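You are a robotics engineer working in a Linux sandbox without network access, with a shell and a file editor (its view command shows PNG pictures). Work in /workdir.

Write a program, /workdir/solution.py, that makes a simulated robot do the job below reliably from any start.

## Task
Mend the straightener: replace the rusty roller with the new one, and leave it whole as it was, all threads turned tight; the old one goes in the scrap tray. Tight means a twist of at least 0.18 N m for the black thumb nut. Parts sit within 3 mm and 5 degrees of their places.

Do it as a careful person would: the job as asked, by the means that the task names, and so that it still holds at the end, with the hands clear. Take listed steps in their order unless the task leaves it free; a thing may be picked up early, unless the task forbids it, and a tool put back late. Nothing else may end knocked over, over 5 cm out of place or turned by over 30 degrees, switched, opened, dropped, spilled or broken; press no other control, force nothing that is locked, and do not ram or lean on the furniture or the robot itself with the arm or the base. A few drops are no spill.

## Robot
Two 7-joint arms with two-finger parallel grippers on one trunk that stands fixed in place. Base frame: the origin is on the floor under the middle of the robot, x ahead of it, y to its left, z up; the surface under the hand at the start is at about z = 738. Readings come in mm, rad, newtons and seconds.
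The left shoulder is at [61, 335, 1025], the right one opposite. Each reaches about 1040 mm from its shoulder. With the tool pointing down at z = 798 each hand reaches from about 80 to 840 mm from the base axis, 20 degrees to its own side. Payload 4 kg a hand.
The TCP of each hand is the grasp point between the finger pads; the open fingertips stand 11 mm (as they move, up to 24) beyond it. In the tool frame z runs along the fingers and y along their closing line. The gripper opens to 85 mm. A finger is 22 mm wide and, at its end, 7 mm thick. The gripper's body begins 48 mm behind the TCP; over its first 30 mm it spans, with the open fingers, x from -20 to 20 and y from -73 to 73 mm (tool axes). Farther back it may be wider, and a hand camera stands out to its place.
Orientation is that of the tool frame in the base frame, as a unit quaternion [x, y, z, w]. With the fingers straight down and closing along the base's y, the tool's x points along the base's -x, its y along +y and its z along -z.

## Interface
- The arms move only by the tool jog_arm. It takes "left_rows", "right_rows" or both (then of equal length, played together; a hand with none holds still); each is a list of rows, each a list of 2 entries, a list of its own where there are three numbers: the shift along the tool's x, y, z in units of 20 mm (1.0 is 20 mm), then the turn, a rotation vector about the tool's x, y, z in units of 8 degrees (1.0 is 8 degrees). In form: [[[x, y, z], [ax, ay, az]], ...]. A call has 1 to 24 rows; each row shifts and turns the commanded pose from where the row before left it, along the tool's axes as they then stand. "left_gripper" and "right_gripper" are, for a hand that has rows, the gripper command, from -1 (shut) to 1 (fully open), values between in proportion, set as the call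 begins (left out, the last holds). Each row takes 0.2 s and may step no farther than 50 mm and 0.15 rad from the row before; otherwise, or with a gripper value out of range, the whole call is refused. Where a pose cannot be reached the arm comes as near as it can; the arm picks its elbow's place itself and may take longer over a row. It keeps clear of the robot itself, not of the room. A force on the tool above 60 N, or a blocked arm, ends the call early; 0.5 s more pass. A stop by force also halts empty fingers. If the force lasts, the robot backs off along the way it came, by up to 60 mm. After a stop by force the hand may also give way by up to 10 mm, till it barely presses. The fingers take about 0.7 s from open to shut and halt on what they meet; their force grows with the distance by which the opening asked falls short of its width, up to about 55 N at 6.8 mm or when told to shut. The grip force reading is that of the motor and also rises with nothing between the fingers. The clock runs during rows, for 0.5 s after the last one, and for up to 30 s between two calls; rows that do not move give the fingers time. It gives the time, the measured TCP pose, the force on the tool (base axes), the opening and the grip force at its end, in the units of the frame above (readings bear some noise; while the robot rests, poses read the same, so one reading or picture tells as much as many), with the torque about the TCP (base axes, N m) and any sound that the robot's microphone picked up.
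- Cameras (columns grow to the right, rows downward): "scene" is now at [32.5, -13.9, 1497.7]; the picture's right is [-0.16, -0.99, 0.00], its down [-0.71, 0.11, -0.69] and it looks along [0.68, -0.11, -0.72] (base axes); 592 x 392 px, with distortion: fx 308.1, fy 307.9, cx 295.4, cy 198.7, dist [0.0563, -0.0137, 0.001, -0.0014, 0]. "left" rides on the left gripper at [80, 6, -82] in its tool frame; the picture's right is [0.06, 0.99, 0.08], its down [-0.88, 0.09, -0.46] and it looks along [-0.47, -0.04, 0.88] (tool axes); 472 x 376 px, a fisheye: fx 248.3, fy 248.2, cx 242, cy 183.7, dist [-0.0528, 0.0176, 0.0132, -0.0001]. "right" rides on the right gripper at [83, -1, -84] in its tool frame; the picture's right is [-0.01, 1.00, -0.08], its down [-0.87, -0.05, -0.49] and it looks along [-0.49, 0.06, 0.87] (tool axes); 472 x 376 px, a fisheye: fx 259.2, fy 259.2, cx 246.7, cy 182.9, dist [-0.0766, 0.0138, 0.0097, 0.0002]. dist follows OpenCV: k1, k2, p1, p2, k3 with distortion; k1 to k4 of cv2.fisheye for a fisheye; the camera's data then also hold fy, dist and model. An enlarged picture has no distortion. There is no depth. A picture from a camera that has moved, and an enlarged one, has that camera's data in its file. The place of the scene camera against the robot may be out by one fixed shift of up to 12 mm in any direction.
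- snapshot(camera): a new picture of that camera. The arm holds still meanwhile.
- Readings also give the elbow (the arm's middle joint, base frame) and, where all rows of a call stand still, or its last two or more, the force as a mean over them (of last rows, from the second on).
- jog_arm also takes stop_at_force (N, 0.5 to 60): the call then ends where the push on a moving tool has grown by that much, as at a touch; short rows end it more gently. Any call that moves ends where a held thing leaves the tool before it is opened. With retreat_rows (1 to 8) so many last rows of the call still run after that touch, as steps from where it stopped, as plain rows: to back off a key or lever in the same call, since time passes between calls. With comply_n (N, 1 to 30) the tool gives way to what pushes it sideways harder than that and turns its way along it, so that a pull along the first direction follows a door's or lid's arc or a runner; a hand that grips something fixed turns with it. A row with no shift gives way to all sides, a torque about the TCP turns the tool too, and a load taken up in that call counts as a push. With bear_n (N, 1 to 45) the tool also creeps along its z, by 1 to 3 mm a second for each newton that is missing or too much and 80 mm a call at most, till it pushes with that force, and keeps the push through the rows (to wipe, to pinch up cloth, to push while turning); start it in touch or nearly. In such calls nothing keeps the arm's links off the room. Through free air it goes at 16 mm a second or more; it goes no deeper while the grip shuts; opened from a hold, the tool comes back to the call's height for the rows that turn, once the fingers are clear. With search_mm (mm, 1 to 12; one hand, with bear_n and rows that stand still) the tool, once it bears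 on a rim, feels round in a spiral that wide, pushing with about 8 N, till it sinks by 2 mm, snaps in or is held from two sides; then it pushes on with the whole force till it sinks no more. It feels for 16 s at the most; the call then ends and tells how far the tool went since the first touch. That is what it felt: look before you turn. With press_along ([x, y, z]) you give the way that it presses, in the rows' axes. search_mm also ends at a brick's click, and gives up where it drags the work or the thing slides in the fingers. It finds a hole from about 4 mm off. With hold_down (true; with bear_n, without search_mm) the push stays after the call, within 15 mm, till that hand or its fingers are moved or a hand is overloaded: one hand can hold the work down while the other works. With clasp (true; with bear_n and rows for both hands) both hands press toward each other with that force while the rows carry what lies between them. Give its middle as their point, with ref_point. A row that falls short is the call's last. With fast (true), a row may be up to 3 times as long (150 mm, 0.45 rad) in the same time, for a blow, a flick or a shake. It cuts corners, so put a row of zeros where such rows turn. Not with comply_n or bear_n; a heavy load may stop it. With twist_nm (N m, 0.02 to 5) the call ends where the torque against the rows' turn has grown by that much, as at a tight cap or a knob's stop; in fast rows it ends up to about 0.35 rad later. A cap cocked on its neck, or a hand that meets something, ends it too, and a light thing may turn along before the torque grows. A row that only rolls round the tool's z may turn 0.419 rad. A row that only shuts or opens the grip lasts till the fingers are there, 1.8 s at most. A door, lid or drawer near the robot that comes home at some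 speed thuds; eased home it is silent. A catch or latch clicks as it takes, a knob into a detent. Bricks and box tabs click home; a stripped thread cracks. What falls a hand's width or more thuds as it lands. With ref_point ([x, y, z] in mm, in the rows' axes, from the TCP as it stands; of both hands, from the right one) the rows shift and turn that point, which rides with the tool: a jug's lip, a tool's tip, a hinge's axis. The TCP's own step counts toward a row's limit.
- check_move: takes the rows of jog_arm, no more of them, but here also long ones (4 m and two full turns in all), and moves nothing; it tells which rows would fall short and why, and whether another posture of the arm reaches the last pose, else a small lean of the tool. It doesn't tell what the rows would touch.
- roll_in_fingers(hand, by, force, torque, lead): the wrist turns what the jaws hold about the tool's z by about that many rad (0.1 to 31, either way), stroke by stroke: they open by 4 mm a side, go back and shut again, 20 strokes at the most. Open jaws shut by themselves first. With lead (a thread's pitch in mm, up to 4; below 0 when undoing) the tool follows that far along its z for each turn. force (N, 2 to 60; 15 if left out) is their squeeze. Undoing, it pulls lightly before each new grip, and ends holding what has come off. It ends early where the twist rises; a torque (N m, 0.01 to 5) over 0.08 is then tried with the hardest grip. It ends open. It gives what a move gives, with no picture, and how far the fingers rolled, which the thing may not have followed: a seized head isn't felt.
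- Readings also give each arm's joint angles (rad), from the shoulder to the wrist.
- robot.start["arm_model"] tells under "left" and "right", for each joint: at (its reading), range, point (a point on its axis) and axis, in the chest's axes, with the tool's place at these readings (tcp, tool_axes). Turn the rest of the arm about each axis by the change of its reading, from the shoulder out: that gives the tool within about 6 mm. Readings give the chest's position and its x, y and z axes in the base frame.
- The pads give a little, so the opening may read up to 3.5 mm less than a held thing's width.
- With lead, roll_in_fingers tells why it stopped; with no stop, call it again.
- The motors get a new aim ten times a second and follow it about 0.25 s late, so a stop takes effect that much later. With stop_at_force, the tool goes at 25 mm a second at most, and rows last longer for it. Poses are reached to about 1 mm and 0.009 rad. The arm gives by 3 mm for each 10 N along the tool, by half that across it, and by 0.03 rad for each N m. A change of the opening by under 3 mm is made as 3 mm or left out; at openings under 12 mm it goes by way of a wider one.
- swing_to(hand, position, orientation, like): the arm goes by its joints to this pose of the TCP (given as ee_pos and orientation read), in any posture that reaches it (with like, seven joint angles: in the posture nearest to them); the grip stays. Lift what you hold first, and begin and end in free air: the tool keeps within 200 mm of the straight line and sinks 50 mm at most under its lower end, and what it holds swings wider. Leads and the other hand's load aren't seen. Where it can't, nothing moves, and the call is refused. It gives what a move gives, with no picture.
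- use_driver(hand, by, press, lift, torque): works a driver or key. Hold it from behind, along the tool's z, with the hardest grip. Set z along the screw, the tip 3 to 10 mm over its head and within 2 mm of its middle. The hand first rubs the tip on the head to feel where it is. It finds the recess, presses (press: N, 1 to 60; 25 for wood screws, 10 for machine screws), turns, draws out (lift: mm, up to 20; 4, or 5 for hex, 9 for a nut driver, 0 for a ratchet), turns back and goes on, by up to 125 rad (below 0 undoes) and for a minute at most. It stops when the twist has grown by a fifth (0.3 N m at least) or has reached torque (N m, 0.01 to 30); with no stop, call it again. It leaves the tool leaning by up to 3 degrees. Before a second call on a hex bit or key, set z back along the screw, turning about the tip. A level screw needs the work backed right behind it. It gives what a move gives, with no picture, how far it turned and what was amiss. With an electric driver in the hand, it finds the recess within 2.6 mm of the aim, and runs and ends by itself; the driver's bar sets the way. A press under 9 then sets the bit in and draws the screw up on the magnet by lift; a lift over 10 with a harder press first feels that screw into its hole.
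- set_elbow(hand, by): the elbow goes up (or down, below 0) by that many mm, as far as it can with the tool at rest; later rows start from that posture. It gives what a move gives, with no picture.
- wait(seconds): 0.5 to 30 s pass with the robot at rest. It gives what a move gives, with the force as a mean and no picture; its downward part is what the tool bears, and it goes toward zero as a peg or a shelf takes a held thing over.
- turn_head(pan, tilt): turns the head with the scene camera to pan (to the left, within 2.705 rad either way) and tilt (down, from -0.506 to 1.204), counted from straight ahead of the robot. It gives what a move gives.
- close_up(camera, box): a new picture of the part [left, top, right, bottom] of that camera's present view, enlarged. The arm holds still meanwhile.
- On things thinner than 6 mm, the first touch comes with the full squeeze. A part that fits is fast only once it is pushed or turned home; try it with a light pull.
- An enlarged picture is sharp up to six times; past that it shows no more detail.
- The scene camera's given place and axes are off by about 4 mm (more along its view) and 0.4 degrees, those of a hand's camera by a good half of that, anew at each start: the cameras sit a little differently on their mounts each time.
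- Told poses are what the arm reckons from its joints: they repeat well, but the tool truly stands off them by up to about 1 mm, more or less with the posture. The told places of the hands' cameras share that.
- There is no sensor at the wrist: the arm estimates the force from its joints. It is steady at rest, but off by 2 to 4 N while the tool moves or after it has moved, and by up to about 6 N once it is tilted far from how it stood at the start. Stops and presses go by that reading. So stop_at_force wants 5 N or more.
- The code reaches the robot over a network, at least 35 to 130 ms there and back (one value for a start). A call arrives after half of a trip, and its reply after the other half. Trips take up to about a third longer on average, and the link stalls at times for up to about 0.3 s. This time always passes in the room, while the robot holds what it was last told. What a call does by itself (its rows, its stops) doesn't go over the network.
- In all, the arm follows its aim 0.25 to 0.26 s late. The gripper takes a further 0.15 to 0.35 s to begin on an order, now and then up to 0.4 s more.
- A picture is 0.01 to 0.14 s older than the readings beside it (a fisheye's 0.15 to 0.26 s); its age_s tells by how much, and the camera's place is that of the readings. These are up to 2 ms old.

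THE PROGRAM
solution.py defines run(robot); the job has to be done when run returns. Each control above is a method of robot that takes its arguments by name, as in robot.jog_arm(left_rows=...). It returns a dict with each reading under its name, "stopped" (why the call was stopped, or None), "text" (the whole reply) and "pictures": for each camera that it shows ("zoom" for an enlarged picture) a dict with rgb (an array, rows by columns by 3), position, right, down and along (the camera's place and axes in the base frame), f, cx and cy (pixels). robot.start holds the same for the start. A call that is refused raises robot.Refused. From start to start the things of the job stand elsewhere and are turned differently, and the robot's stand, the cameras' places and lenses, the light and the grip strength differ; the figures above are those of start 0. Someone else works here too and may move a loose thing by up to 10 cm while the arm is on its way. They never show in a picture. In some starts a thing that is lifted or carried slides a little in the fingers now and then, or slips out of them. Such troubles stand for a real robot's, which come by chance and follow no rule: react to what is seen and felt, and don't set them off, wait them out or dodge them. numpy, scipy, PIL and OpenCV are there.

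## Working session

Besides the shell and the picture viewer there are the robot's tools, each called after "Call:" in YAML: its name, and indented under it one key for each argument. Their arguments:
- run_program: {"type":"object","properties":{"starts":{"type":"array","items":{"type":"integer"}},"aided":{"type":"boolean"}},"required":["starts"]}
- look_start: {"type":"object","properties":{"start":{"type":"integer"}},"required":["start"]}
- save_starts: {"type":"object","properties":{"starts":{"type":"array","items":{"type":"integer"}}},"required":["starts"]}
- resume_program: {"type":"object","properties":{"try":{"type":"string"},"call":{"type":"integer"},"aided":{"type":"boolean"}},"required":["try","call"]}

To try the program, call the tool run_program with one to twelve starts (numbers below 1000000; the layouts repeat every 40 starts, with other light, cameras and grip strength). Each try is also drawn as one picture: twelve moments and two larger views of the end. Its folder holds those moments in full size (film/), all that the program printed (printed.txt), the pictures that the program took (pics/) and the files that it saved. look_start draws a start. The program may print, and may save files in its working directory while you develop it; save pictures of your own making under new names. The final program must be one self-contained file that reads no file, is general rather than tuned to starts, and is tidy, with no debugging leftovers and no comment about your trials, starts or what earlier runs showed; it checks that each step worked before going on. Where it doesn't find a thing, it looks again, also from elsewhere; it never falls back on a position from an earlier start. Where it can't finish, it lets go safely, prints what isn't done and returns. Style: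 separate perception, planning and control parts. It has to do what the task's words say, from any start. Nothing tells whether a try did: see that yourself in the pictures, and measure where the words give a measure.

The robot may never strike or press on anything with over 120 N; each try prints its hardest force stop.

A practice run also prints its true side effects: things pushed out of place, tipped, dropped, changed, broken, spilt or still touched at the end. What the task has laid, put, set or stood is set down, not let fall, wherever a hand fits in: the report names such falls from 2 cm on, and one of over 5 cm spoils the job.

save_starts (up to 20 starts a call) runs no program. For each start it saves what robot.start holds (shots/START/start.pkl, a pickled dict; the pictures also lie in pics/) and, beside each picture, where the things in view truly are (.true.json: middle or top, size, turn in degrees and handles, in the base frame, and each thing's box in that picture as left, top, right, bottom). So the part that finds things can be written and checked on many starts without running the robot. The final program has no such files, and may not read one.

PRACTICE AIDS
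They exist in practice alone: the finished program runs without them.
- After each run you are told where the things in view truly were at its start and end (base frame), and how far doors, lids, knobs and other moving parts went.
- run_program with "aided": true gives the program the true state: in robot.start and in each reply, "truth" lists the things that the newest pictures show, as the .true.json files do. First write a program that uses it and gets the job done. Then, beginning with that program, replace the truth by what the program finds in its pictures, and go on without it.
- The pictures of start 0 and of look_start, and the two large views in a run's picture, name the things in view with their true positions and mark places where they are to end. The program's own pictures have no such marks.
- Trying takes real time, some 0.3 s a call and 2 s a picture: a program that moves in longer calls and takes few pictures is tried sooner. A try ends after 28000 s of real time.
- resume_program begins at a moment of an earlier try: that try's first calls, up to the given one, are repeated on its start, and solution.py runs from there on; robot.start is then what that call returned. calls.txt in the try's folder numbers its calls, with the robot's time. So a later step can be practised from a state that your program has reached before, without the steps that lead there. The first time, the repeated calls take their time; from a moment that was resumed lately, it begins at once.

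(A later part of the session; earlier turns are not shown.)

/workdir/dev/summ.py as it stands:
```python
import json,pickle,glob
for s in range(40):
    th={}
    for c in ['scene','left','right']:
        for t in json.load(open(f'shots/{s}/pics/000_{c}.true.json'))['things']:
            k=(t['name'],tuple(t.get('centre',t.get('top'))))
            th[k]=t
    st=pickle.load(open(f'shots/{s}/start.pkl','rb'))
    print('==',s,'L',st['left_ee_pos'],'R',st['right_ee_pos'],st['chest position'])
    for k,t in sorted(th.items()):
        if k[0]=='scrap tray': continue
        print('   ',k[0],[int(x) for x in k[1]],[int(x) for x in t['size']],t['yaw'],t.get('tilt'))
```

View /workdir/pics/scenes0.png

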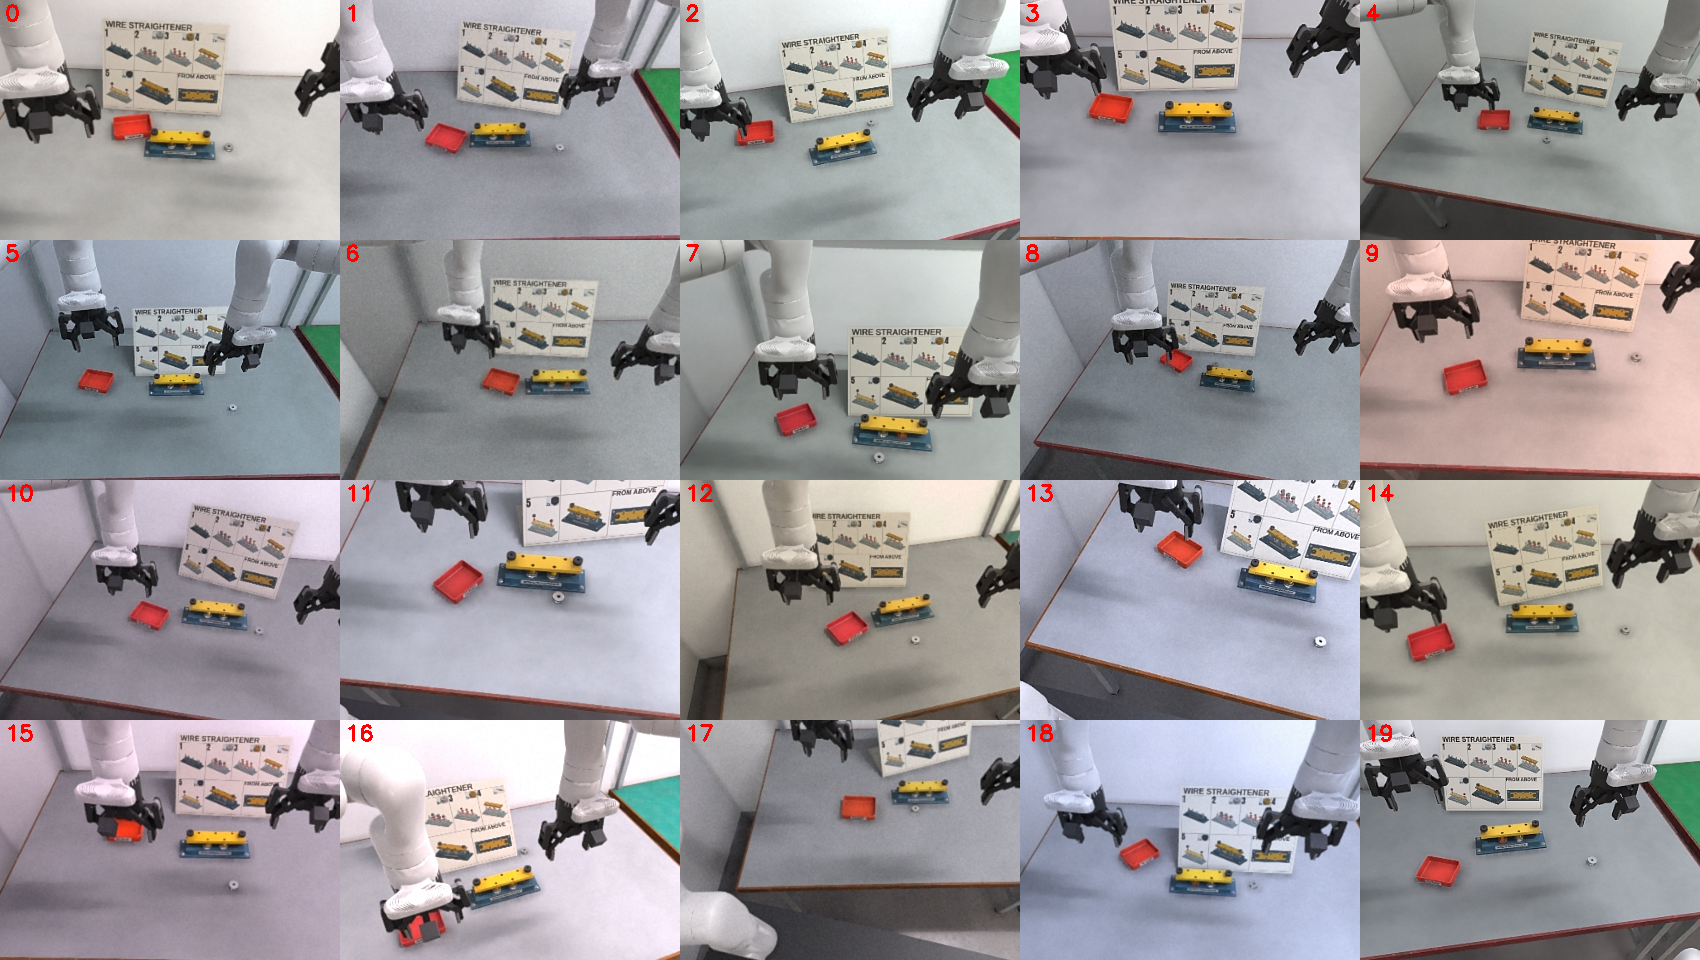

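View /workdir/pics/scenes1.png

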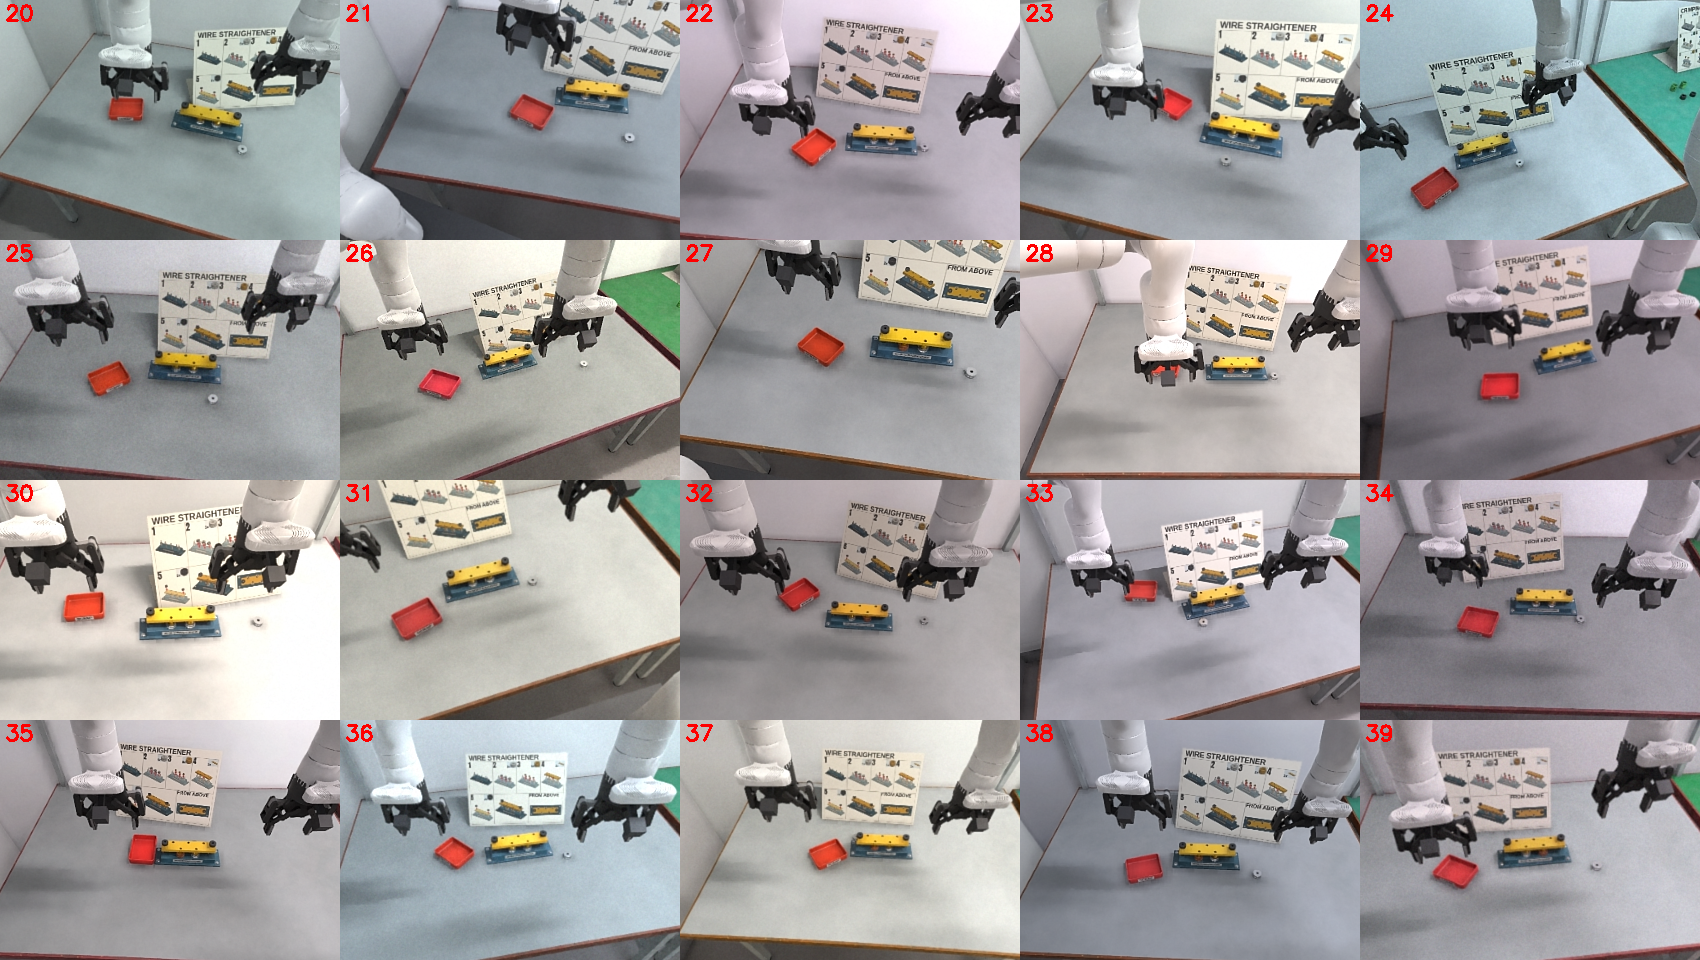

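```bash
cd /workdir; cat > dev/base.py <<'E'
import numpy as np, cv2, pickle
from scipy.spatial.transform import Rotation as Rot

def project(pic, pts):
    pts=np.asarray(pts,float); sh=pts.shape[:-1]
    R=np.array([pic['right'],pic['down'],pic['along']])
    q=(pts.reshape(-1,3)-pic['position'])@R.T
    m=pic.get('model'); d=pic.get('dist')
    if m=='fisheye':
        r=np.hypot(q[:,0],q[:,1])+1e-12; t=np.arctan2(r,q[:,2]); t2=t*t
        td=t*(1+t2*(d[0]+t2*(d[1]+t2*(d[2]+t2*d[3]))))
        x=q[:,0]/r*td; y=q[:,1]/r*td
    else:
        x=q[:,0]/q[:,2]; y=q[:,1]/q[:,2]
        if m=='radial':
            r2=x*x+y*y; k=1+r2*(d[0]+r2*(d[1]+r2*d[4]))
            x,y=x*k+2*d[2]*x*y+d[3]*(r2+2*x*x), y*k+d[2]*(r2+2*y*y)+2*d[3]*x*y
    return np.stack([pic['cx']+pic['f']*x,pic['cy']+pic.get('fy',pic['f'])*y],-1).reshape(*sh,2)

def down(yaw,pitch=0):
    return Rot.from_euler('z',yaw,degrees=True)*Rot.from_quat([0,1,0,0])*Rot.from_euler('y',pitch,degrees=True)

class Arm:
    def __init__(s,robot,side):
        s.r=robot; s.side=side; s.last=robot.start; s.sync()
    def sync(s):
        s.p=np.array(s.last[s.side+'_ee_pos']); s.R=Rot.from_quat(s.last[s.side+'_orientation'])
    def rows(s,p,R,step=40,astep=0.13):
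        p=np.array(p,float); rv=(s.R.inv()*R).as_rotvec()
        n=int(max(1,np.ceil(np.linalg.norm(p-s.p)/step),np.ceil(np.linalg.norm(rv)/astep)))
        out=[]
        for i in range(n):
            Ri=s.R*Rot.from_rotvec(rv*i/n)
            out.append([list(Ri.inv().apply((p-s.p)/n)/20),list(np.degrees(rv/n)/8)])
        return out
    def jog(s,rows,grip=None,**kw):
        a={s.side+'_rows':rows}
        if grip is not None: a[s.side+'_gripper']=grip
        s.last=s.r.jog_arm(**a,**kw); s.sync(); return s.last
    def move(s,p,R=None,grip=None,step=40,**kw):
        R=s.R if R is None else R
        rows=s.rows(p,R,step)
        for i in range(0,len(rows),24):
            r=s.jog(rows[i:i+24],grip,**kw)
            if r['stopped']: break
        print('move',np.round(p,1),'->',s.p,'err',np.round(s.p-p,1),np.round(np.degrees((R.inv()*s.R).as_rotvec()),2),r['stopped'],'F',r[s.side+'_ft_force'],'w',r[s.side+'_grip_width'],r[s.side+'_grip_force'],'t',r['clock'])
        return r
def zoom(robot,cam,pic,pt,half):
    u,v=project(pic,pt)
    return robot.close_up(camera=cam,box=[int(u-half),int(v-half),int(u+half),int(v+half)])
E
cat dev/base.py > solution.py; cat >> solution.py <<'E'
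def run(robot):
    st=robot.start
    T=st['truth']; print(T)
    sc=st['pictures']['scene']
    r=robot.close_up(camera='scene',box=[225,72,365,178]); print(r['text']); print({k:(v if k!='rgb' else v.shape) for k,v in r['pictures']['zoom'].items()}, r.keys())
    r=robot.close_up(camera='scene',box=[270,170,370,236]); print(r['text']); print({k:(v if k!='rgb' else v.shape) for k,v in r['pictures']['zoom'].items()})
    a=Arm(robot,'right')
    r=a.move([600,-170,950],down(-12)); print(r['text'],r['pictures'].keys())
    r=a.move([660,-163,880],down(-12))
    r=robot.snapshot(camera='right'); print(r['text']); pic=r['pictures']['right']
    r=zoom(robot,'right',pic,[691,-169,798],140); print({k:(v if k!='rgb' else v.shape) for k,v in r['pictures']['zoom'].items()})
    r=a.move([560,-141,860],down(-12,30))
    r=a.move([580,-145,830],down(-12,30))
    r=robot.snapshot(camera='right'); pic=r['pictures']['right']
    r=zoom(robot,'right',pic,[691,-169,790],130)
    r=zoom(robot,'right',pic,[674,-249,800],40)
    r=zoom(robot,'right',pic,[672,-192,780],40)
    print(r['truth'])
E
```

```text
(no output)
```

Call:
run_program:
  starts: [0]
  aided: true

```text
start 0: the program crashed; ended at 6 s after 10 calls; force stops 0; side effects: none; picture: runs/004_start0/film.png
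truly, at the start (base frame, mm): roller middle [671.0, -329.0, 745.0], turned -80.0 degrees; roller middle [684.0, -141.0, 775.0], turned -102.0 degrees; roller middle [672.0, -192.0, 775.0], turned -102.0 degrees; yellow top plate middle [691.0, -169.0, 798.0], turned -102.0 degrees; black thumb nut middle [709.0, -90.0, 813.0], turned -167.0 degrees; black thumb nut middle [674.0, -249.0, 813.0], turned 63.0 degrees; scrap top [807.0, -26.0, 742.0], turned -90.0 degrees
truly, at the end (base frame, mm): roller middle [671.0, -329.0, 745.0], turned -80.0 degrees; roller middle [684.0, -141.0, 775.0], turned -102.0 degrees; brass spacer middle [684.0, -141.0, 787.0], turned -102.0 degrees; roller middle [672.0, -192.0, 775.0], turned -102.0 degrees; brass spacer middle [672.0, -192.0, 787.0], turned -102.0 degrees; yellow top plate middle [691.0, -169.0, 798.0], turned -102.0 degrees; black thumb nut middle [709.0, -90.0, 813.0], turned -167.0 degrees; black thumb nut middle [674.0, -249.0, 813.0], turned 63.0 degrees; scrap top [807.0, -26.0, 742.0], turned -90.0 degrees; scrap tray middle [807.0, -26.0, 753.0], turned -90.0 degrees; leaflet middle [980.0, -160.0, 875.0], turned -104.0 degrees
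, -0.1078, -0.7208]), 'f': 1827.3, 'cx': 150.4, 'cy': 170.6, 'age_s': 0.023, 'rgb': (393, 592, 3)}
move [ 600 -170  950] -> [ 599.8 -169.7  950.2] err [-0.2  0.3  0.2] [ 0.56 -0.17  0.05] None F [-0.3, -0.4, 0.7] w 85.3 0.0 t 2.3
clock: 2.3
left_ee_pos: [448.4, 104.0, 1096.5]
left_orientation: [0.0, 1.0, 0.0, 0.001]
left_ft_force: [-0.3, -0.1, -1.1]
left_torque: [0.04, -0.03, 0.07]
left_grip_width: 85.3
left_grip_force: 0.0
left_joint angles: [0.255, 0.356, -0.41, 1.29, 0.14, 1.522, 2.492]
left_elbow: [201.0, 299.0, 1420.0]
right_ee_pos: [599.8, -169.7, 950.2]
right_orientation: [0.105, 0.995, -0.005, 0.001]
right_ft_force: [-0.3, -0.4, 0.7]
right_torque: [-0.03, -0.09, 0.12]
right_grip_width: 85.3
right_grip_force: 0.0
right_joint angles: [0.836, 0.934, 1.274, 1.223, -0.867, 1.548, -3.068]
right_elbow: [296.9, -82.9, 1270.1]
right joints allow a turn about the tool's z of: [0.0, -6.283]
chest position: [0.1, -0.0, 1024.9]
chest axes: [[1.0, 0.0, 0.0], [0.0, 1.0, 0.0], [0.0, 0.0, 1.0]]
head pan, tilt: [-0.155, 0.805] dict_keys([])
move [ 660 -163  880] -> [ 660.  -162.8  879.6] err [ 0.   0.2 -0.4] [-0.55  0.29  0.06] None F [-0.1, 0.3, 0.6] w 85.3 0.0 t 3.5
taken
{'position': array([ 578.3, -148.4,  964.3]), 'right': array([0.219 , 0.972 , 0.0852]), 'down': array([ 0.8417, -0.2325,  0.4873]), 'along': array([ 0.4933, -0.035 , -0.8691]), 'f': 304.5, 'cx': 265.1, 'cy': 184.2, 'age_s': 0.19, 'rgb': (472, 472, 3)}
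move [ 560 -141  860] -> [ 599.7 -150.6  867.7] err [39.7 -9.6  7.7] [ -0.24 -12.38  -0.46] None F [0.0, -0.4, 0.6] w 85.3 0.1 t 5.0
move [ 580 -145  830] -> [ 597.3 -150.8  864.2] err [17.3 -5.8 34.2] [ -0.24 -11.34  -0.44] None F [-0.1, -0.3, 1.2] w 85.3 0.1 t 5.8
Traceback (most recent call last):
  File "solution.py", line 65, in run
    r=zoom(robot,'right',pic,[691,-169,790],130)
  File "solution.py", line 50, in zoom
    return robot.close_up(camera=cam,box=[int(u-half),int(v-half),int(u+half),int(v+half)])
           ~~~~~~~~~~~~~~^^^^^^^^^^^^^^^^^^^^^^^^^^^^^^^^^^^^^^^^^^^^^^^^^^^^^^^^^^^^^^^^^^
Refused: 438 is not a number from 0 to 376
```

```bash
cd /workdir; ls -R runs/004_start0; cat runs/004_start0/calls.txt | cut -c1-300; head -c 2500 runs/004_start0/printed.txt
```

```text
runs/004_start0:
calls.txt
film
film.png
pics
printed.txt
solution.py

runs/004_start0/film:
00_0s.png
01_0s.png
02_0s.png
03_6s.png
04_6s.png
05_6s.png
06_6s.png
07_6s.png
08_6s.png
09_6s.png
10_6s.png
11_6s.png

runs/004_start0/pics:
000_left.json
000_left.png
000_right.json
000_right.png
000_scene.json
000_scene.png
001_zoom.json
001_zoom.png
002_zoom.json
002_zoom.png
005_right.json
005_right.png
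006_zoom.json
006_zoom.png
010_right.json
010_right.png
1 0.1 s close_up
2 0.1 s close_up
3 2.3 s jog_arm
4 3.5 s jog_arm
5 3.5 s snapshot
6 3.6 s close_up
7 5.0 s jog_arm
8 5.8 s jog_arm
9 5.8 s snapshot
[{'name': 'roller', 'centre': [671.0, -329.0, 745.0], 'size': [28.0, 28.0, 14.0], 'yaw': -80.0, 'tilt': 0, 'foot_top_z': [738.0, 752.0]}, {'name': 'roller', 'centre': [684.0, -141.0, 775.0], 'size': [28.0, 28.0, 14.0], 'yaw': -102.0, 'tilt': 0, 'foot_top_z': [768.0, 782.0]}, {'name': 'roller', 'centre': [672.0, -192.0, 775.0], 'size': [28.0, 28.0, 14.0], 'yaw': -102.0, 'tilt': 0, 'foot_top_z': [768.0, 782.0]}, {'name': 'yellow top plate', 'centre': [691.0, -169.0, 798.0], 'size': [185.0, 42.0, 10.0], 'yaw': -102.0, 'tilt': 0, 'foot_top_z': [793.0, 803.0]}, {'name': 'black thumb nut', 'centre': [709.0, -90.0, 813.0], 'size': [24.0, 24.0, 17.0], 'yaw': -167.0, 'tilt': 0, 'foot_top_z': [804.0, 821.0]}, {'name': 'black thumb nut', 'centre': [674.0, -249.0, 813.0], 'size': [24.0, 24.0, 17.0], 'yaw': 63.0, 'tilt': 0, 'foot_top_z': [805.0, 822.0]}, {'name': 'scrap', 'top': [807.0, -26.0, 742.0], 'size': [124.0, 87.0], 'yaw': -90.0}]
3.73 times; it has an f, cx and cy of its own
{'position': array([  32.5,  -13.9, 1497.7]), 'right': array([-0.1555, -0.9878,  0.    ]), 'down': array([-0.712 ,  0.1121, -0.6932]), 'along': array([ 0.6847, -0.1078, -0.7208]), 'f': 1150.3, 'cx': 297.1, 'cy': 469.4, 'age_s': 0.019, 'rgb': (393, 592, 3)} dict_keys(['stopped', 'text', '3.73 times; it has an f, cx and cy of its own', 'truth', 'pictures'])
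5.93 times; it has an f, cx and cy of its own
{'position': array([  32.5,  -13.9, 1497.7]), 'right': array([-0.1555, -0.9878,  0.    ]), 'down': array([-0.712 ,  0.1121, -0.6932]), 'along': array([ 0.6847, -0.1078, -0.7208]), 'f': 1827.3, 'cx': 150.4, 'cy': 170.6, 'age_s': 0.023, 'rgb': (393, 592, 3)}
move [ 600 -170  950] -> [ 599.8 -169.7  950.2] err [-0.2  0.3  0.2] [ 0.56 -0.17  0.05] None F [-0.3, -0.4, 0.7] w 85.3 0.0 t 2.3
clock: 2.3
left_ee_pos: [448.4, 104.0, 1096.5]
left_orientation: [0.0, 1.0, 0.0, 0.001]
left_ft_force: [-0.3, -0.1, -1.1]
left_torque: [0.04, -0.03, 0.07]
left_grip_width: 85.3
left_grip_force: 0.0
left_joint angles: [0.255, 0.356, -0.41, 1.29, 0.14, 1.522, 2.492]
left_elbow: [201.0, 299.0, 1420.0]
right_ee_pos: [599.8, -169.7, 950.2]
right_orientation: [0.105, 0.995, -0.005, 0.001]
right_ft_force: [-0.3, -0.4, 0.7]
right_torque: [-0.03, -0.09, 0.12]
right_grip_width: 85.3
right_grip_force: 0.0
right_joint angles: [0.836, 0.934, 1.274, 1.223, -0.867, 1.548, -3.068]
right_elbow: [296.9, -82.9, 1270.1]
right joints allow a turn about the tool's z of: [0.0, -6.283]
chest position: [0.1, -0.0, 1024.9]
chest axes: [[1
```

View /workdir/runs/004_start0/film.png

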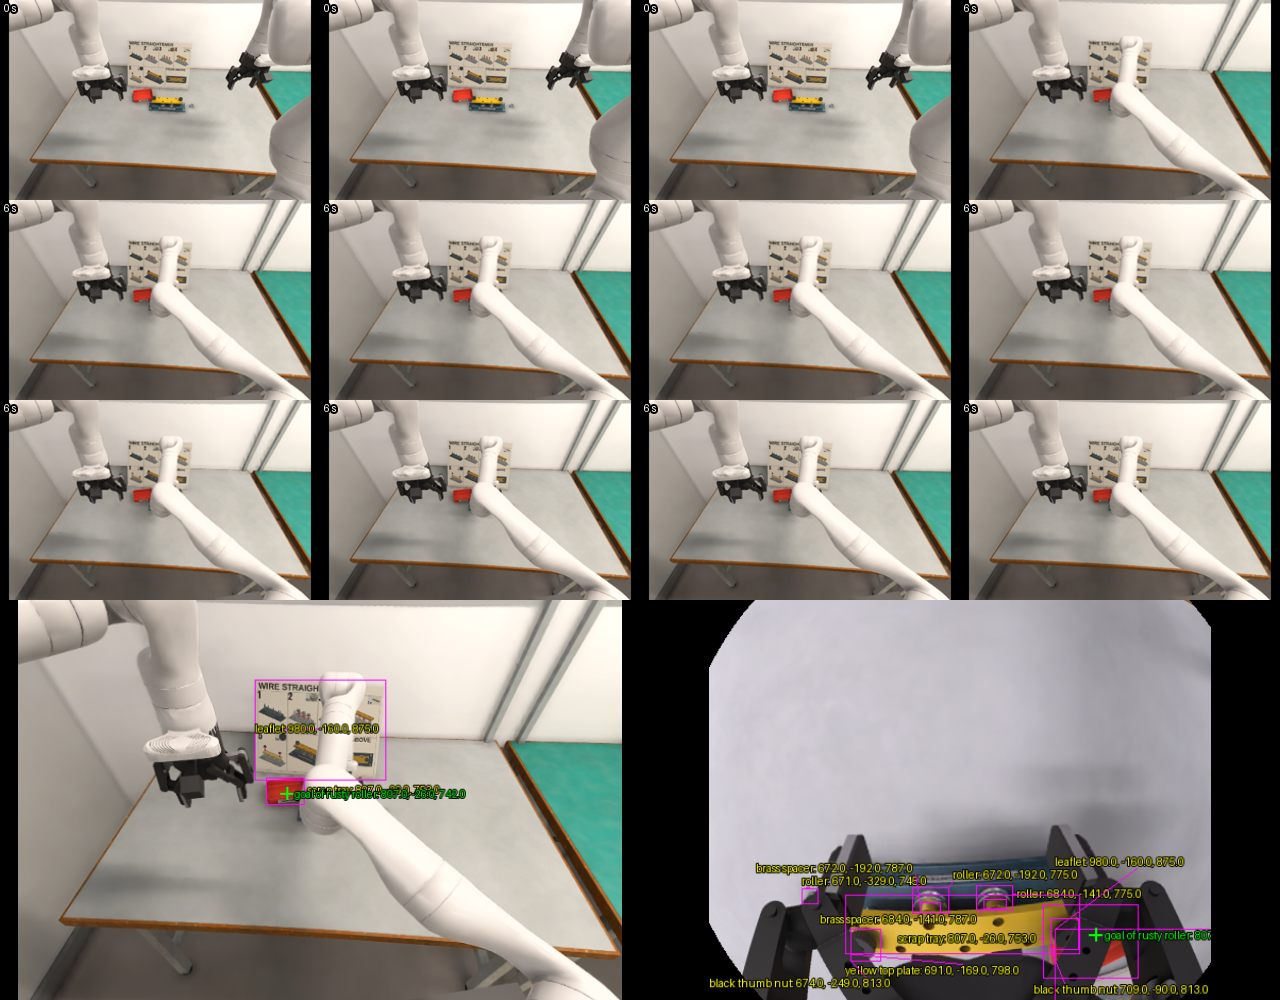

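View /workdir/runs/004_start0/pics/001_zoom.png

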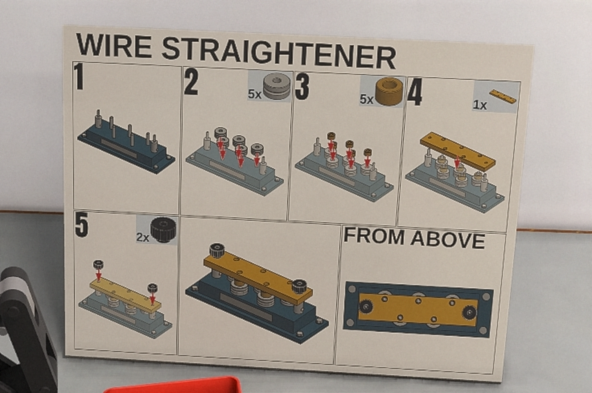

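View /workdir/runs/004_start0/pics/002_zoom.png

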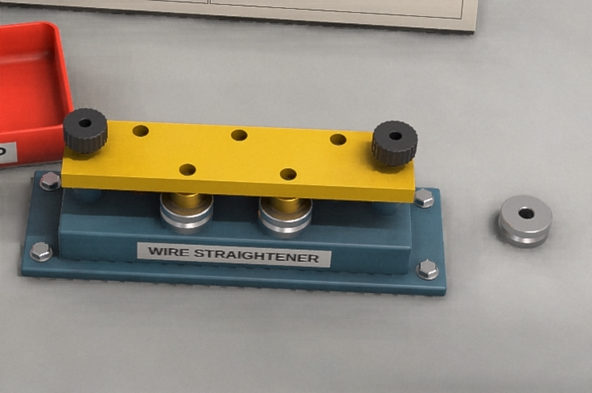

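View /workdir/runs/004_start0/pics/005_right.png

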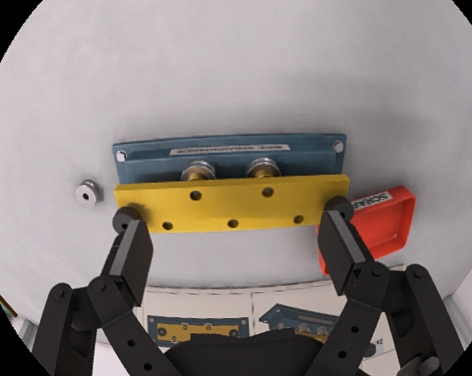

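View /workdir/runs/004_start0/pics/006_zoom.png

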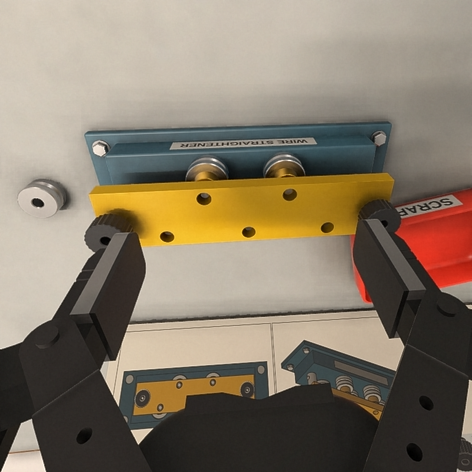

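Call:
save_starts:
  starts: [40,41,42,43,44,80,81,82,83,84]

```text
shots/40: start.pkl, pics/000_scene.true.json, pics/000_right.true.json, pics/000_left.true.json
shots/41: start.pkl, pics/000_scene.true.json, pics/000_right.true.json, pics/000_left.true.json
shots/42: start.pkl, pics/000_scene.true.json, pics/000_right.true.json, pics/000_left.true.json
shots/43: start.pkl, pics/000_scene.true.json, pics/000_right.true.json, pics/000_left.true.json
shots/44: start.pkl, pics/000_scene.true.json, pics/000_right.true.json, pics/000_left.true.json
shots/80: start.pkl, pics/000_scene.true.json, pics/000_right.true.json, pics/000_left.true.json
shots/81: start.pkl, pics/000_scene.true.json, pics/000_right.true.json, pics/000_left.true.json
shots/82: start.pkl, pics/000_scene.true.json, pics/000_right.true.json, pics/000_left.true.json
shots/83: start.pkl, pics/000_scene.true.json, pics/000_right.true.json, pics/000_left.true.json
shots/84: start.pkl, pics/000_scene.true.json, pics/000_right.true.json, pics/000_left.true.json
```

```bash
cd /workdir; sed -i 's/for s in range(40):/import sys\nfor s in map(int,sys.argv[1:]):/' dev/summ.py; python3 dev/summ.py 0 40 80 2 42 82 4 44 84; python3 - <<'E'
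import pickle,numpy as np
for s in range(40):
    st=pickle.load(open(f'/workdir/shots/{s}/start.pkl','rb'))
    P=st['pictures']
    print(s,np.round(st['left_joint angles'],1),np.round(st['right_joint angles'],1),[ (P[c]['rgb'].shape[1],int(P[c]['f']),P[c].get('model','')[:1]) for c in P],P['scene']['position'].round())
E
```

```text
== 0 L [448.5, 104.1, 1096.5] R [464.4, -421.0, 1074.9] [0.1, 0.1, 1024.9]
    black thumb nut [674, -249, 813] [24, 24, 17] 63.0 0
    black thumb nut [709, -90, 813] [24, 24, 17] -167.0 0
    roller [671, -329, 745] [28, 28, 14] -80.0 0
    roller [672, -192, 775] [28, 28, 14] -102.0 0
    roller [684, -141, 775] [28, 28, 14] -102.0 0
    scrap [807, -26, 742] [124, 87] -90.0 None
    yellow top plate [691, -169, 798] [185, 42, 10] -102.0 0
== 40 L [570.5, 73.6, 1033.7] R [457.6, -387.9, 1111.3] [0.1, -0.1, 1024.9]
    black thumb nut [674, -249, 813] [24, 24, 17] 63.0 0
    black thumb nut [709, -90, 813] [24, 24, 17] -167.0 0
    brass spacer [684, -141, 787] [17, 17, 10] -102.0 0
    roller [671, -329, 745] [28, 28, 14] -80.0 0
    roller [672, -192, 775] [28, 28, 14] -102.0 0
    roller [684, -141, 775] [28, 28, 14] -102.0 0
    scrap [807, -26, 742] [124, 87] -90.0 None
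    yellow top plate [691, -169, 798] [185, 42, 10] -102.0 0
== 80 L [446.4, 113.4, 1107.0] R [490.9, -317.7, 1050.1] [0.0, 0.1, 1024.8]
    black thumb nut [674, -249, 813] [24, 24, 17] 63.0 0
    black thumb nut [709, -90, 813] [24, 24, 17] -167.0 0
    roller [671, -329, 745] [28, 28, 14] -80.0 0
    roller [672, -192, 775] [28, 28, 14] -102.0 0
    roller [684, -141, 775] [28, 28, 14] -102.0 0
    scrap [807, -26, 742] [124, 87] -90.0 None
    yellow top plate [691, -169, 798] [185, 42, 10] -102.0 0
== 2 L [509.5, 189.5, 1032.6] R [464.0, -283.5, 1091.9] [0.2, 0.0, 1024.9]
    black thumb nut [674, -43, 806] [24, 24, 17] -81.0 0
    black thumb nut [698, -204, 807] [24, 24, 17] 122.0 0
    roller [669, -99, 769] [28, 28, 14] -81.0 0
    roller [676, -151, 769] [28, 28, 14] -81.0 0
    roller [815, -249, 739] [28, 28, 14] -138.0 0
    scrap [796, 185, 736] [122, 87] -86.0 None
    yellow top plate [686, -123, 793] [186, 42, 10] -81.0 0
== 42 L [522.2, 150.1, 1002.9] R [493.2, -227.8, 1031.5] [0.1, 0.1, 1024.7]
    black thumb nut [674, -43, 806] [24, 24, 17] -81.0 0
    black thumb nut [698, -204, 807] [24, 24, 17] 122.0 0
    roller [669, -99, 769] [28, 28, 14] -81.0 0
    roller [676, -151, 769] [28, 28, 14] -81.0 0
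    roller [815, -249, 739] [28, 28, 14] -138.0 0
    scrap [796, 185, 736] [122, 87] -86.0 None
    yellow top plate [686, -123, 793] [186, 42, 10] -81.0 0
== 82 L [505.8, 199.0, 1005.8] R [486.3, -243.2, 1007.8] [0.0, 0.1, 1024.8]
    black thumb nut [674, -43, 806] [24, 24, 17] -81.0 0
    black thumb nut [698, -204, 807] [24, 24, 17] 122.0 0
    roller [669, -99, 769] [28, 28, 14] -81.0 0
    roller [676, -151, 769] [28, 28, 14] -81.0 0
    roller [815, -249, 739] [28, 28, 14] -138.0 0
    scrap [796, 185, 736] [122, 87] -86.0 None
    yellow top plate [686, -123, 793] [186, 42, 10] -81.0 0
== 4 L [517.3, 165.6, 1023.5] R [467.1, -278.1, 1043.9] [0.2, 0.0, 1024.8]
    black thumb nut [701, -175, 809] [24, 24, 17] 118.0 0
    black thumb nut [728, -15, 808] [24, 24, 17] -99.0 0
    brass spacer [706, -66, 783] [17, 17, 10] -99.0 0
    roller [627, -54, 741] [28, 28, 14] 51.0 0
    roller [697, -118, 771] [28, 28, 14] -99.0 0
    roller [706, -66, 771] [28, 28, 14] -99.0 0
    scrap [727, 162, 738] [123, 88] -90.0 None
    yellow top plate [715, -95, 794] [185, 42, 10] -99.0 0
== 44 L [524.4, 142.4, 1024.4] R [492.8, -229.8, 1064.3] [-0.2, -0.1, 1024.9]
    black thumb nut [701, -175, 809] [24, 24, 17] 118.0 0
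    black thumb nut [728, -15, 808] [24, 24, 17] -99.0 0
    brass spacer [697, -118, 783] [17, 17, 10] -99.0 0
    roller [627, -54, 741] [28, 28, 14] 51.0 0
    roller [697, -118, 771] [28, 28, 14] -99.0 0
    roller [706, -66, 771] [28, 28, 14] -99.0 0
    scrap [727, 162, 738] [123, 88] -90.0 None
    yellow top plate [715, -95, 794] [185, 42, 10] -99.0 0
== 84 L [441.3, 128.8, 1093.2] R [483.7, -247.4, 1007.3] [0.0, -0.1, 1024.8]
    black thumb nut [701, -175, 809] [24, 24, 17] 118.0 0
    black thumb nut [728, -15, 808] [24, 24, 17] -99.0 0
    roller [627, -54, 741] [28, 28, 14] 51.0 0
    roller [697, -118, 771] [28, 28, 14] -99.0 0
    roller [706, -66, 771] [28, 28, 14] -99.0 0
    scrap [727, 162, 738] [123, 88] -90.0 None
    yellow top plate [715, -95, 794] [185, 42, 10] -99.0 0
0 [ 0.3  0.4 -0.4  1.3  0.1  1.5  2.5] [ 0.6  0.4  1.2  1.5 -0.3  1.5 -2.5] [(592, 308, 'r'), (472, 259, 'f'), (472, 248, 'f')] [  32.  -14. 1498.]
1 [ 0.   0.2 -0.5  1.5  0.1  1.4  2.6] [-0.6  0.7 -1.4  1.5  0.7  1.5  2.4] [(592, 250, 'r'), (472, 251, 'f'), (472, 251, 'f')] [  29.  -10. 1492.]
2 [-0.2  0.5 -0.9  1.4  0.4  1.4  2.5] [-0.7  0.5 -1.3  1.4  0.5  1.6  2.6] [(592, 284, 'r'), (472, 234, 'f'), (472, 237, 'f')] [  33.   -9. 1497.]
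3 [-0.   0.3 -0.6  1.4  0.2  1.4  2.5] [-1.   0.5 -1.5  1.5  0.5  1.6  2.6] [(592, 286, 'r'), (472, 246, 'f'), (472, 244, 'f')] [  23.   -9. 1484.]
4 [-0.1  0.5 -0.7  1.3  0.3  1.4  2.5] [-0.7  0.6 -1.4  1.5  0.6  1.5  2.4] [(592, 239, 'r'), (472, 256, 'f'), (472, 257, 'f')] [3.200e+01 1.000e+00 1.496e+03]
5 [ 0.4  0.6 -0.3  0.8  0.2  1.7  2.5] [-0.7  0.6 -1.3  1.6  0.5  1.4  2.5] [(592, 242, 'r'), (472, 224, 'f'), (472, 248, 'f')] [  31.  -14. 1495.]
6 [-0.2  0.5 -0.8  1.4  0.3  1.4  2.6] [-0.4  0.6 -1.1  1.4  0.5  1.5  2.5] [(592, 245, 'r'), (472, 242, 'f'), (472, 260, 'f')] [  29.   18. 1494.]
7 [ 0.2  0.4 -0.5  1.2  0.2  1.6  2.4] [-0.6  0.3 -1.2  1.5  0.3  1.5  2.5] [(592, 273, 'r'), (472, 223, 'f'), (472, 253, 'f')] [ 3.800e+01 -1.000e+00  1.505e+03]
8 [ 0.4  0.4 -0.3  1.2  0.1  1.6  2.5] [ 0.7  0.4  1.3  1.5 -0.4  1.5 -2.6] [(592, 228, 'r'), (472, 238, 'f'), (472, 255, 'f')] [  33.   -8. 1498.]
9 [ 0.2  0.4 -0.5  1.3  0.2  1.5  2.5] [ 0.8  0.4  1.5  1.5 -0.4  1.6 -2.5] [(592, 283, 'r'), (472, 237, 'f'), (472, 257, 'f')] [  28.  -10. 1490.]
10 [-0.1  0.5 -0.7  1.4  0.3  1.4  2.5] [-0.7  0.7 -1.5  1.6  0.7  1.5  2.3] [(592, 260, 'r'), (472, 259, 'f'), (472, 233, 'f')] [  32.    9. 1496.]
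11 [ 0.   0.2 -0.5  1.5  0.1  1.4  2.7] [-0.5  0.5 -1.1  1.4  0.5  1.4  2.5] [(592, 303, 'r'), (472, 254, 'f'), (472, 236, 'f')] [  16.   13. 1478.]
12 [ 0.1  0.3 -0.6  1.4  0.2  1.5  2.5] [-0.9  0.5 -1.5  1.5  0.5  1.5  2.5] [(592, 257, 'r'), (472, 246, 'f'), (472, 237, 'f')] [2.900e+01 1.000e+00 1.491e+03]
13 [ 0.1  0.3 -0.5  1.5  0.1  1.4  2.6] [-0.8  0.6 -1.5  1.5  0.6  1.6  2.5] [(592, 294, 'r'), (472, 247, 'f'), (472, 240, 'f')] [  16.   16. 1478.]
14 [ 0.   0.3 -0.7  1.5  0.2  1.4  2.5] [-0.8  0.5 -1.4  1.5  0.5  1.6  2.6] [(592, 292, 'r'), (472, 254, 'f'), (472, 243, 'f')] [  28.  -14. 1492.]
15 [-0.3  0.4 -1.   1.5  0.3  1.4  2.4] [-0.1  0.5 -0.7  1.3  0.3  1.4  2.6] [(592, 293, 'r'), (472, 237, 'f'), (472, 236, 'f')] [  29.   11. 1492.]
16 [ 0.8  0.4 -0.   1.5  0.   1.3  2.3] [-0.9  0.7 -1.6  1.6  0.7  1.5  2.4] [(592, 285, 'r'), (472, 240, 'f'), (472, 251, 'f')] [  28.  -34. 1499.]
17 [-0.2  0.4 -0.7  1.4  0.3  1.4  2.6] [-0.5  0.3 -1.1  1.6  0.3  1.4  2.5] [(592, 235, 'r'), (472, 232, 'f'), (472, 256, 'f')] [  15.   16. 1478.]
18 [-0.4  0.3 -0.7  1.5  0.2  1.4  2.8] [-0.1  0.3 -0.7  1.4  0.2  1.5  2.5] [(592, 267, 'r'), (472, 229, 'f'), (472, 236, 'f')] [  30.   12. 1494.]
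19 [ 0.4  0.6 -0.3  0.8  0.2  1.7  2.6] [-0.9  0.6 -1.6  1.6  0.6  1.5  2.5] [(592, 273, 'r'), (472, 225, 'f'), (472, 244, 'f')] [  26.  -23. 1492.]
20 [ 0.2  0.4 -0.4  1.4  0.2  1.4  2.5] [-0.4  0.5 -1.1  1.4  0.5  1.5  2.5] [(592, 258, 'r'), (472, 247, 'f'), (472, 264, 'f')] [  26.   10. 1489.]
21 [ 0.1  0.3 -0.5  1.4  0.1  1.5  2.5] [-0.6  0.5 -1.4  1.4  0.5  1.6  2.5] [(592, 267, 'r'), (472, 243, 'f'), (472, 248, 'f')] [  14.   27. 1479.]
22 [-0.1  0.3 -0.7  1.5  0.2  1.4  2.5] [-0.6  0.5 -1.3  1.5  0.5  1.5  2.5] [(592, 279, 'r'), (472, 240, 'f'), (472, 256, 'f')] [  30.    7. 1493.]
23 [ 0.   0.6 -0.6  1.3  0.3  1.4  2.5] [-0.7  0.6 -1.3  1.6  0.6  1.4  2.4] [(592, 309, 'r'), (472, 249, 'f'), (472, 226, 'f')] [  33.    5. 1497.]
24 [-0.3  0.4 -1.   1.5  0.3  1.5  2.4] [-0.5  0.4 -0.9  1.5  0.3  1.4  2.7] [(592, 238, 'r'), (472, 251, 'f'), (472, 242, 'f')] [  26.  -33. 1496.]
25 [-0.   0.3 -0.6  1.4  0.2  1.5  2.5] [-0.6  0.5 -1.3  1.4  0.5  1.5  2.5] [(592, 269, 'r'), (472, 231, 'f'), (472, 251, 'f')] [  28.   -6. 1490.]
26 [ 0.1  0.6 -0.6  1.2  0.3  1.4  2.5] [-0.6  0.3 -1.1  1.6  0.3  1.5  2.5] [(592, 243, 'r'), (472, 255, 'f'), (472, 256, 'f')] [  28.  -16. 1492.]
27 [-0.3  0.4 -0.8  1.4  0.3  1.4  2.6] [-0.3  0.5 -0.8  1.4  0.3  1.4  2.6] [(592, 285, 'r'), (472, 253, 'f'), (472, 235, 'f')] [  18.   16. 1480.]
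28 [ 0.5  0.4 -0.4  1.5  0.1  1.3  2.2] [-0.9  0.6 -1.6  1.6  0.6  1.5  2.5] [(592, 246, 'r'), (472, 249, 'f'), (472, 237, 'f')] [  28.   -5. 1490.]
29 [ 0.3  0.4 -0.4  1.3  0.1  1.5  2.5] [-0.6  0.3 -1.2  1.5  0.3  1.5  2.5] [(592, 262, 'r'), (472, 235, 'f'), (472, 255, 'f')] [  30.   -4. 1492.]
30 [ 0.   0.3 -0.6  1.3  0.2  1.5  2.6] [-0.3  0.3 -1.   1.5  0.3  1.5  2.5] [(592, 297, 'r'), (472, 237, 'f'), (472, 247, 'f')] [  30.   -6. 1493.]
31 [-0.2  0.5 -0.9  1.4  0.4  1.4  2.5] [-0.8  0.4 -1.3  1.4  0.4  1.6  2.7] [(592, 281, 'r'), (472, 246, 'f'), (472, 249, 'f')] [  18.  -23. 1482.]
32 [-0.1  0.3 -0.7  1.5  0.2  1.5  2.6] [-0.3  0.3 -1.   1.5  0.3  1.4  2.5] [(592, 274, 'r'), (472, 234, 'f'), (472, 254, 'f')] [  30.   -0. 1493.]
33 [-0.1  0.6 -0.7  1.4  0.4  1.3  2.5] [-0.7  0.6 -1.4  1.5  0.6  1.5  2.4] [(592, 254, 'r'), (472, 241, 'f'), (472, 248, 'f')] [  30.   -6. 1493.]
34 [-0.2  0.5 -0.7  1.4  0.4  1.3  2.5] [-0.2  0.3 -0.7  1.6  0.2  1.4  2.6] [(592, 269, 'r'), (472, 253, 'f'), (472, 248, 'f')] [  29.    8. 1492.]
35 [ 0.2  0.4 -0.5  1.3  0.2  1.5  2.5] [-0.8  0.6 -1.4  1.6  0.6  1.5  2.5] [(592, 248, 'r'), (472, 227, 'f'), (472, 228, 'f')] [  30.   -0. 1492.]
36 [-0.3  0.5 -0.9  1.4  0.4  1.4  2.5] [-0.2  0.2 -0.7  1.5  0.1  1.5  2.7] [(592, 263, 'r'), (472, 236, 'f'), (472, 239, 'f')] [  32.   -0. 1495.]
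37 [-0.   0.3 -0.7  1.4  0.2  1.5  2.5] [-0.7  0.6 -1.3  1.6  0.6  1.4  2.5] [(592, 228, 'r'), (472, 253, 'f'), (472, 239, 'f')] [  28.   -0. 1490.]
38 [ 0.   0.3 -0.6  1.4  0.2  1.5  2.5] [-0.5  0.6 -1.2  1.5  0.5  1.4  2.4] [(592, 241, 'r'), (472, 243, 'f'), (472, 254, 'f')] [  27.    6. 1489.]
39 [ 0.3  0.4 -0.4  1.3  0.1  1.4  2.4] [-0.8  0.4 -1.3  1.4  0.4  1.6  2.7] [(592, 284, 'r'), (472, 251, 'f'), (472, 237, 'f')] [  28.  -18. 1493.]
```

```bash
cd /workdir; python3 - <<'E'
s=open('dev/base.py').read()
s=s.replace("""        s.last=s.r.jog_arm(**a,**kw); s.sync(); return s.last""","""        s.last=s.r.jog_arm(**a,**kw)
        if s.last['stopped']: s.sync()
        else:
            for sh,tu in rows:
                s.p=s.p+s.R.apply(np.array(sh)*20); s.R=s.R*Rot.from_rotvec(np.radians(np.array(tu)*8))
        return s.last
    def show(s,tag):
        r=s.last; p=np.array(r[s.side+'_ee_pos']); R=Rot.from_quat(r[s.side+'_orientation'])
        print(tag,p,'err',np.round(p-s.p,1),np.round(np.degrees((s.R.inv()*R).as_rotvec()),2),r['stopped'],'F',r[s.side+'_ft_force'],'T',r[s.side+'_torque'],'w',r[s.side+'_grip_width'],r[s.side+'_grip_force'],'q',np.round(r[s.side+'_joint angles'],2),'t',r['clock'])
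        ex=[l for l in r['text'].split('\\n') if not l.startswith(('left_','right_','chest','head','clock'))]
        if ex: print('     ',ex)""")
import re
s=re.sub(r"        print\('move'.*\n","        s.show('move')\n",s)
s=s.replace("""    return robot.close_up(camera=cam,box=[int(u-half),int(v-half),int(u+half),int(v+half)])""","""    H,W=pic['rgb'].shape[:2]
    u=np.clip(u,half,W-half); v=np.clip(v,half,H-half)
    return robot.close_up(camera=cam,box=[int(u-half),int(v-half),int(u+half),int(v+half)])""")
s+="""
np.set_printoptions(suppress=True,linewidth=200)
def G(w): return w/42.5-1
Z=[[0,0,0],[0,0,0]]
"""
open('dev/base.py','w').write(s)
E
cat dev/base.py > solution.py; cat >> solution.py <<'E'
def run(robot):
    a=Arm(robot,'right')
    p=np.array([560,-249,1000.]); R=down(168)
    a.last=robot.swing_to(hand='right',position=list(p),orientation=list(R.as_quat()),like=[0,0.6,0,1.2,0,1.3,0]); a.p=p; a.R=R; a.show('swing')
    a.move([674,-249,880])
    for d in ([0,0,0],[.3,0,0],[.3,0,0],[.3,0,0],[-.3,0,0],[-.3,0,0],[-.3,0,0],[0,.3,0],[0,.3,0],[0,.3,0],[0,-.3,0],[0,-.3,0],[0,-.3,0]):
        a.move(a.p+d)
    pic=robot.snapshot(camera='right')['pictures']['right']
    zoom(robot,'right',pic,[674,-249,815],40)
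    a.move([674,-249,830],grip=G(40),step=10)
    pic=robot.snapshot(camera='right')['pictures']['right']
    zoom(robot,'right',pic,[674,-249,815],60)
    a.jog([Z],G(20)); a.show('grip')
    zoom(robot,'right',pic,[674,-249,815],60)
    for i in range(6):
        a.last=robot.roll_in_fingers(hand='right',by=-3.14,force=30,lead=-1.5); a.show('roll')
        r=zoom(robot,'right',pic,[674,-249,815],60)
        print([t for t in r['truth'] if 'nut' in t['name']])
        if a.last['right_grip_width']<26: break
E
```

```text
(no output)
```

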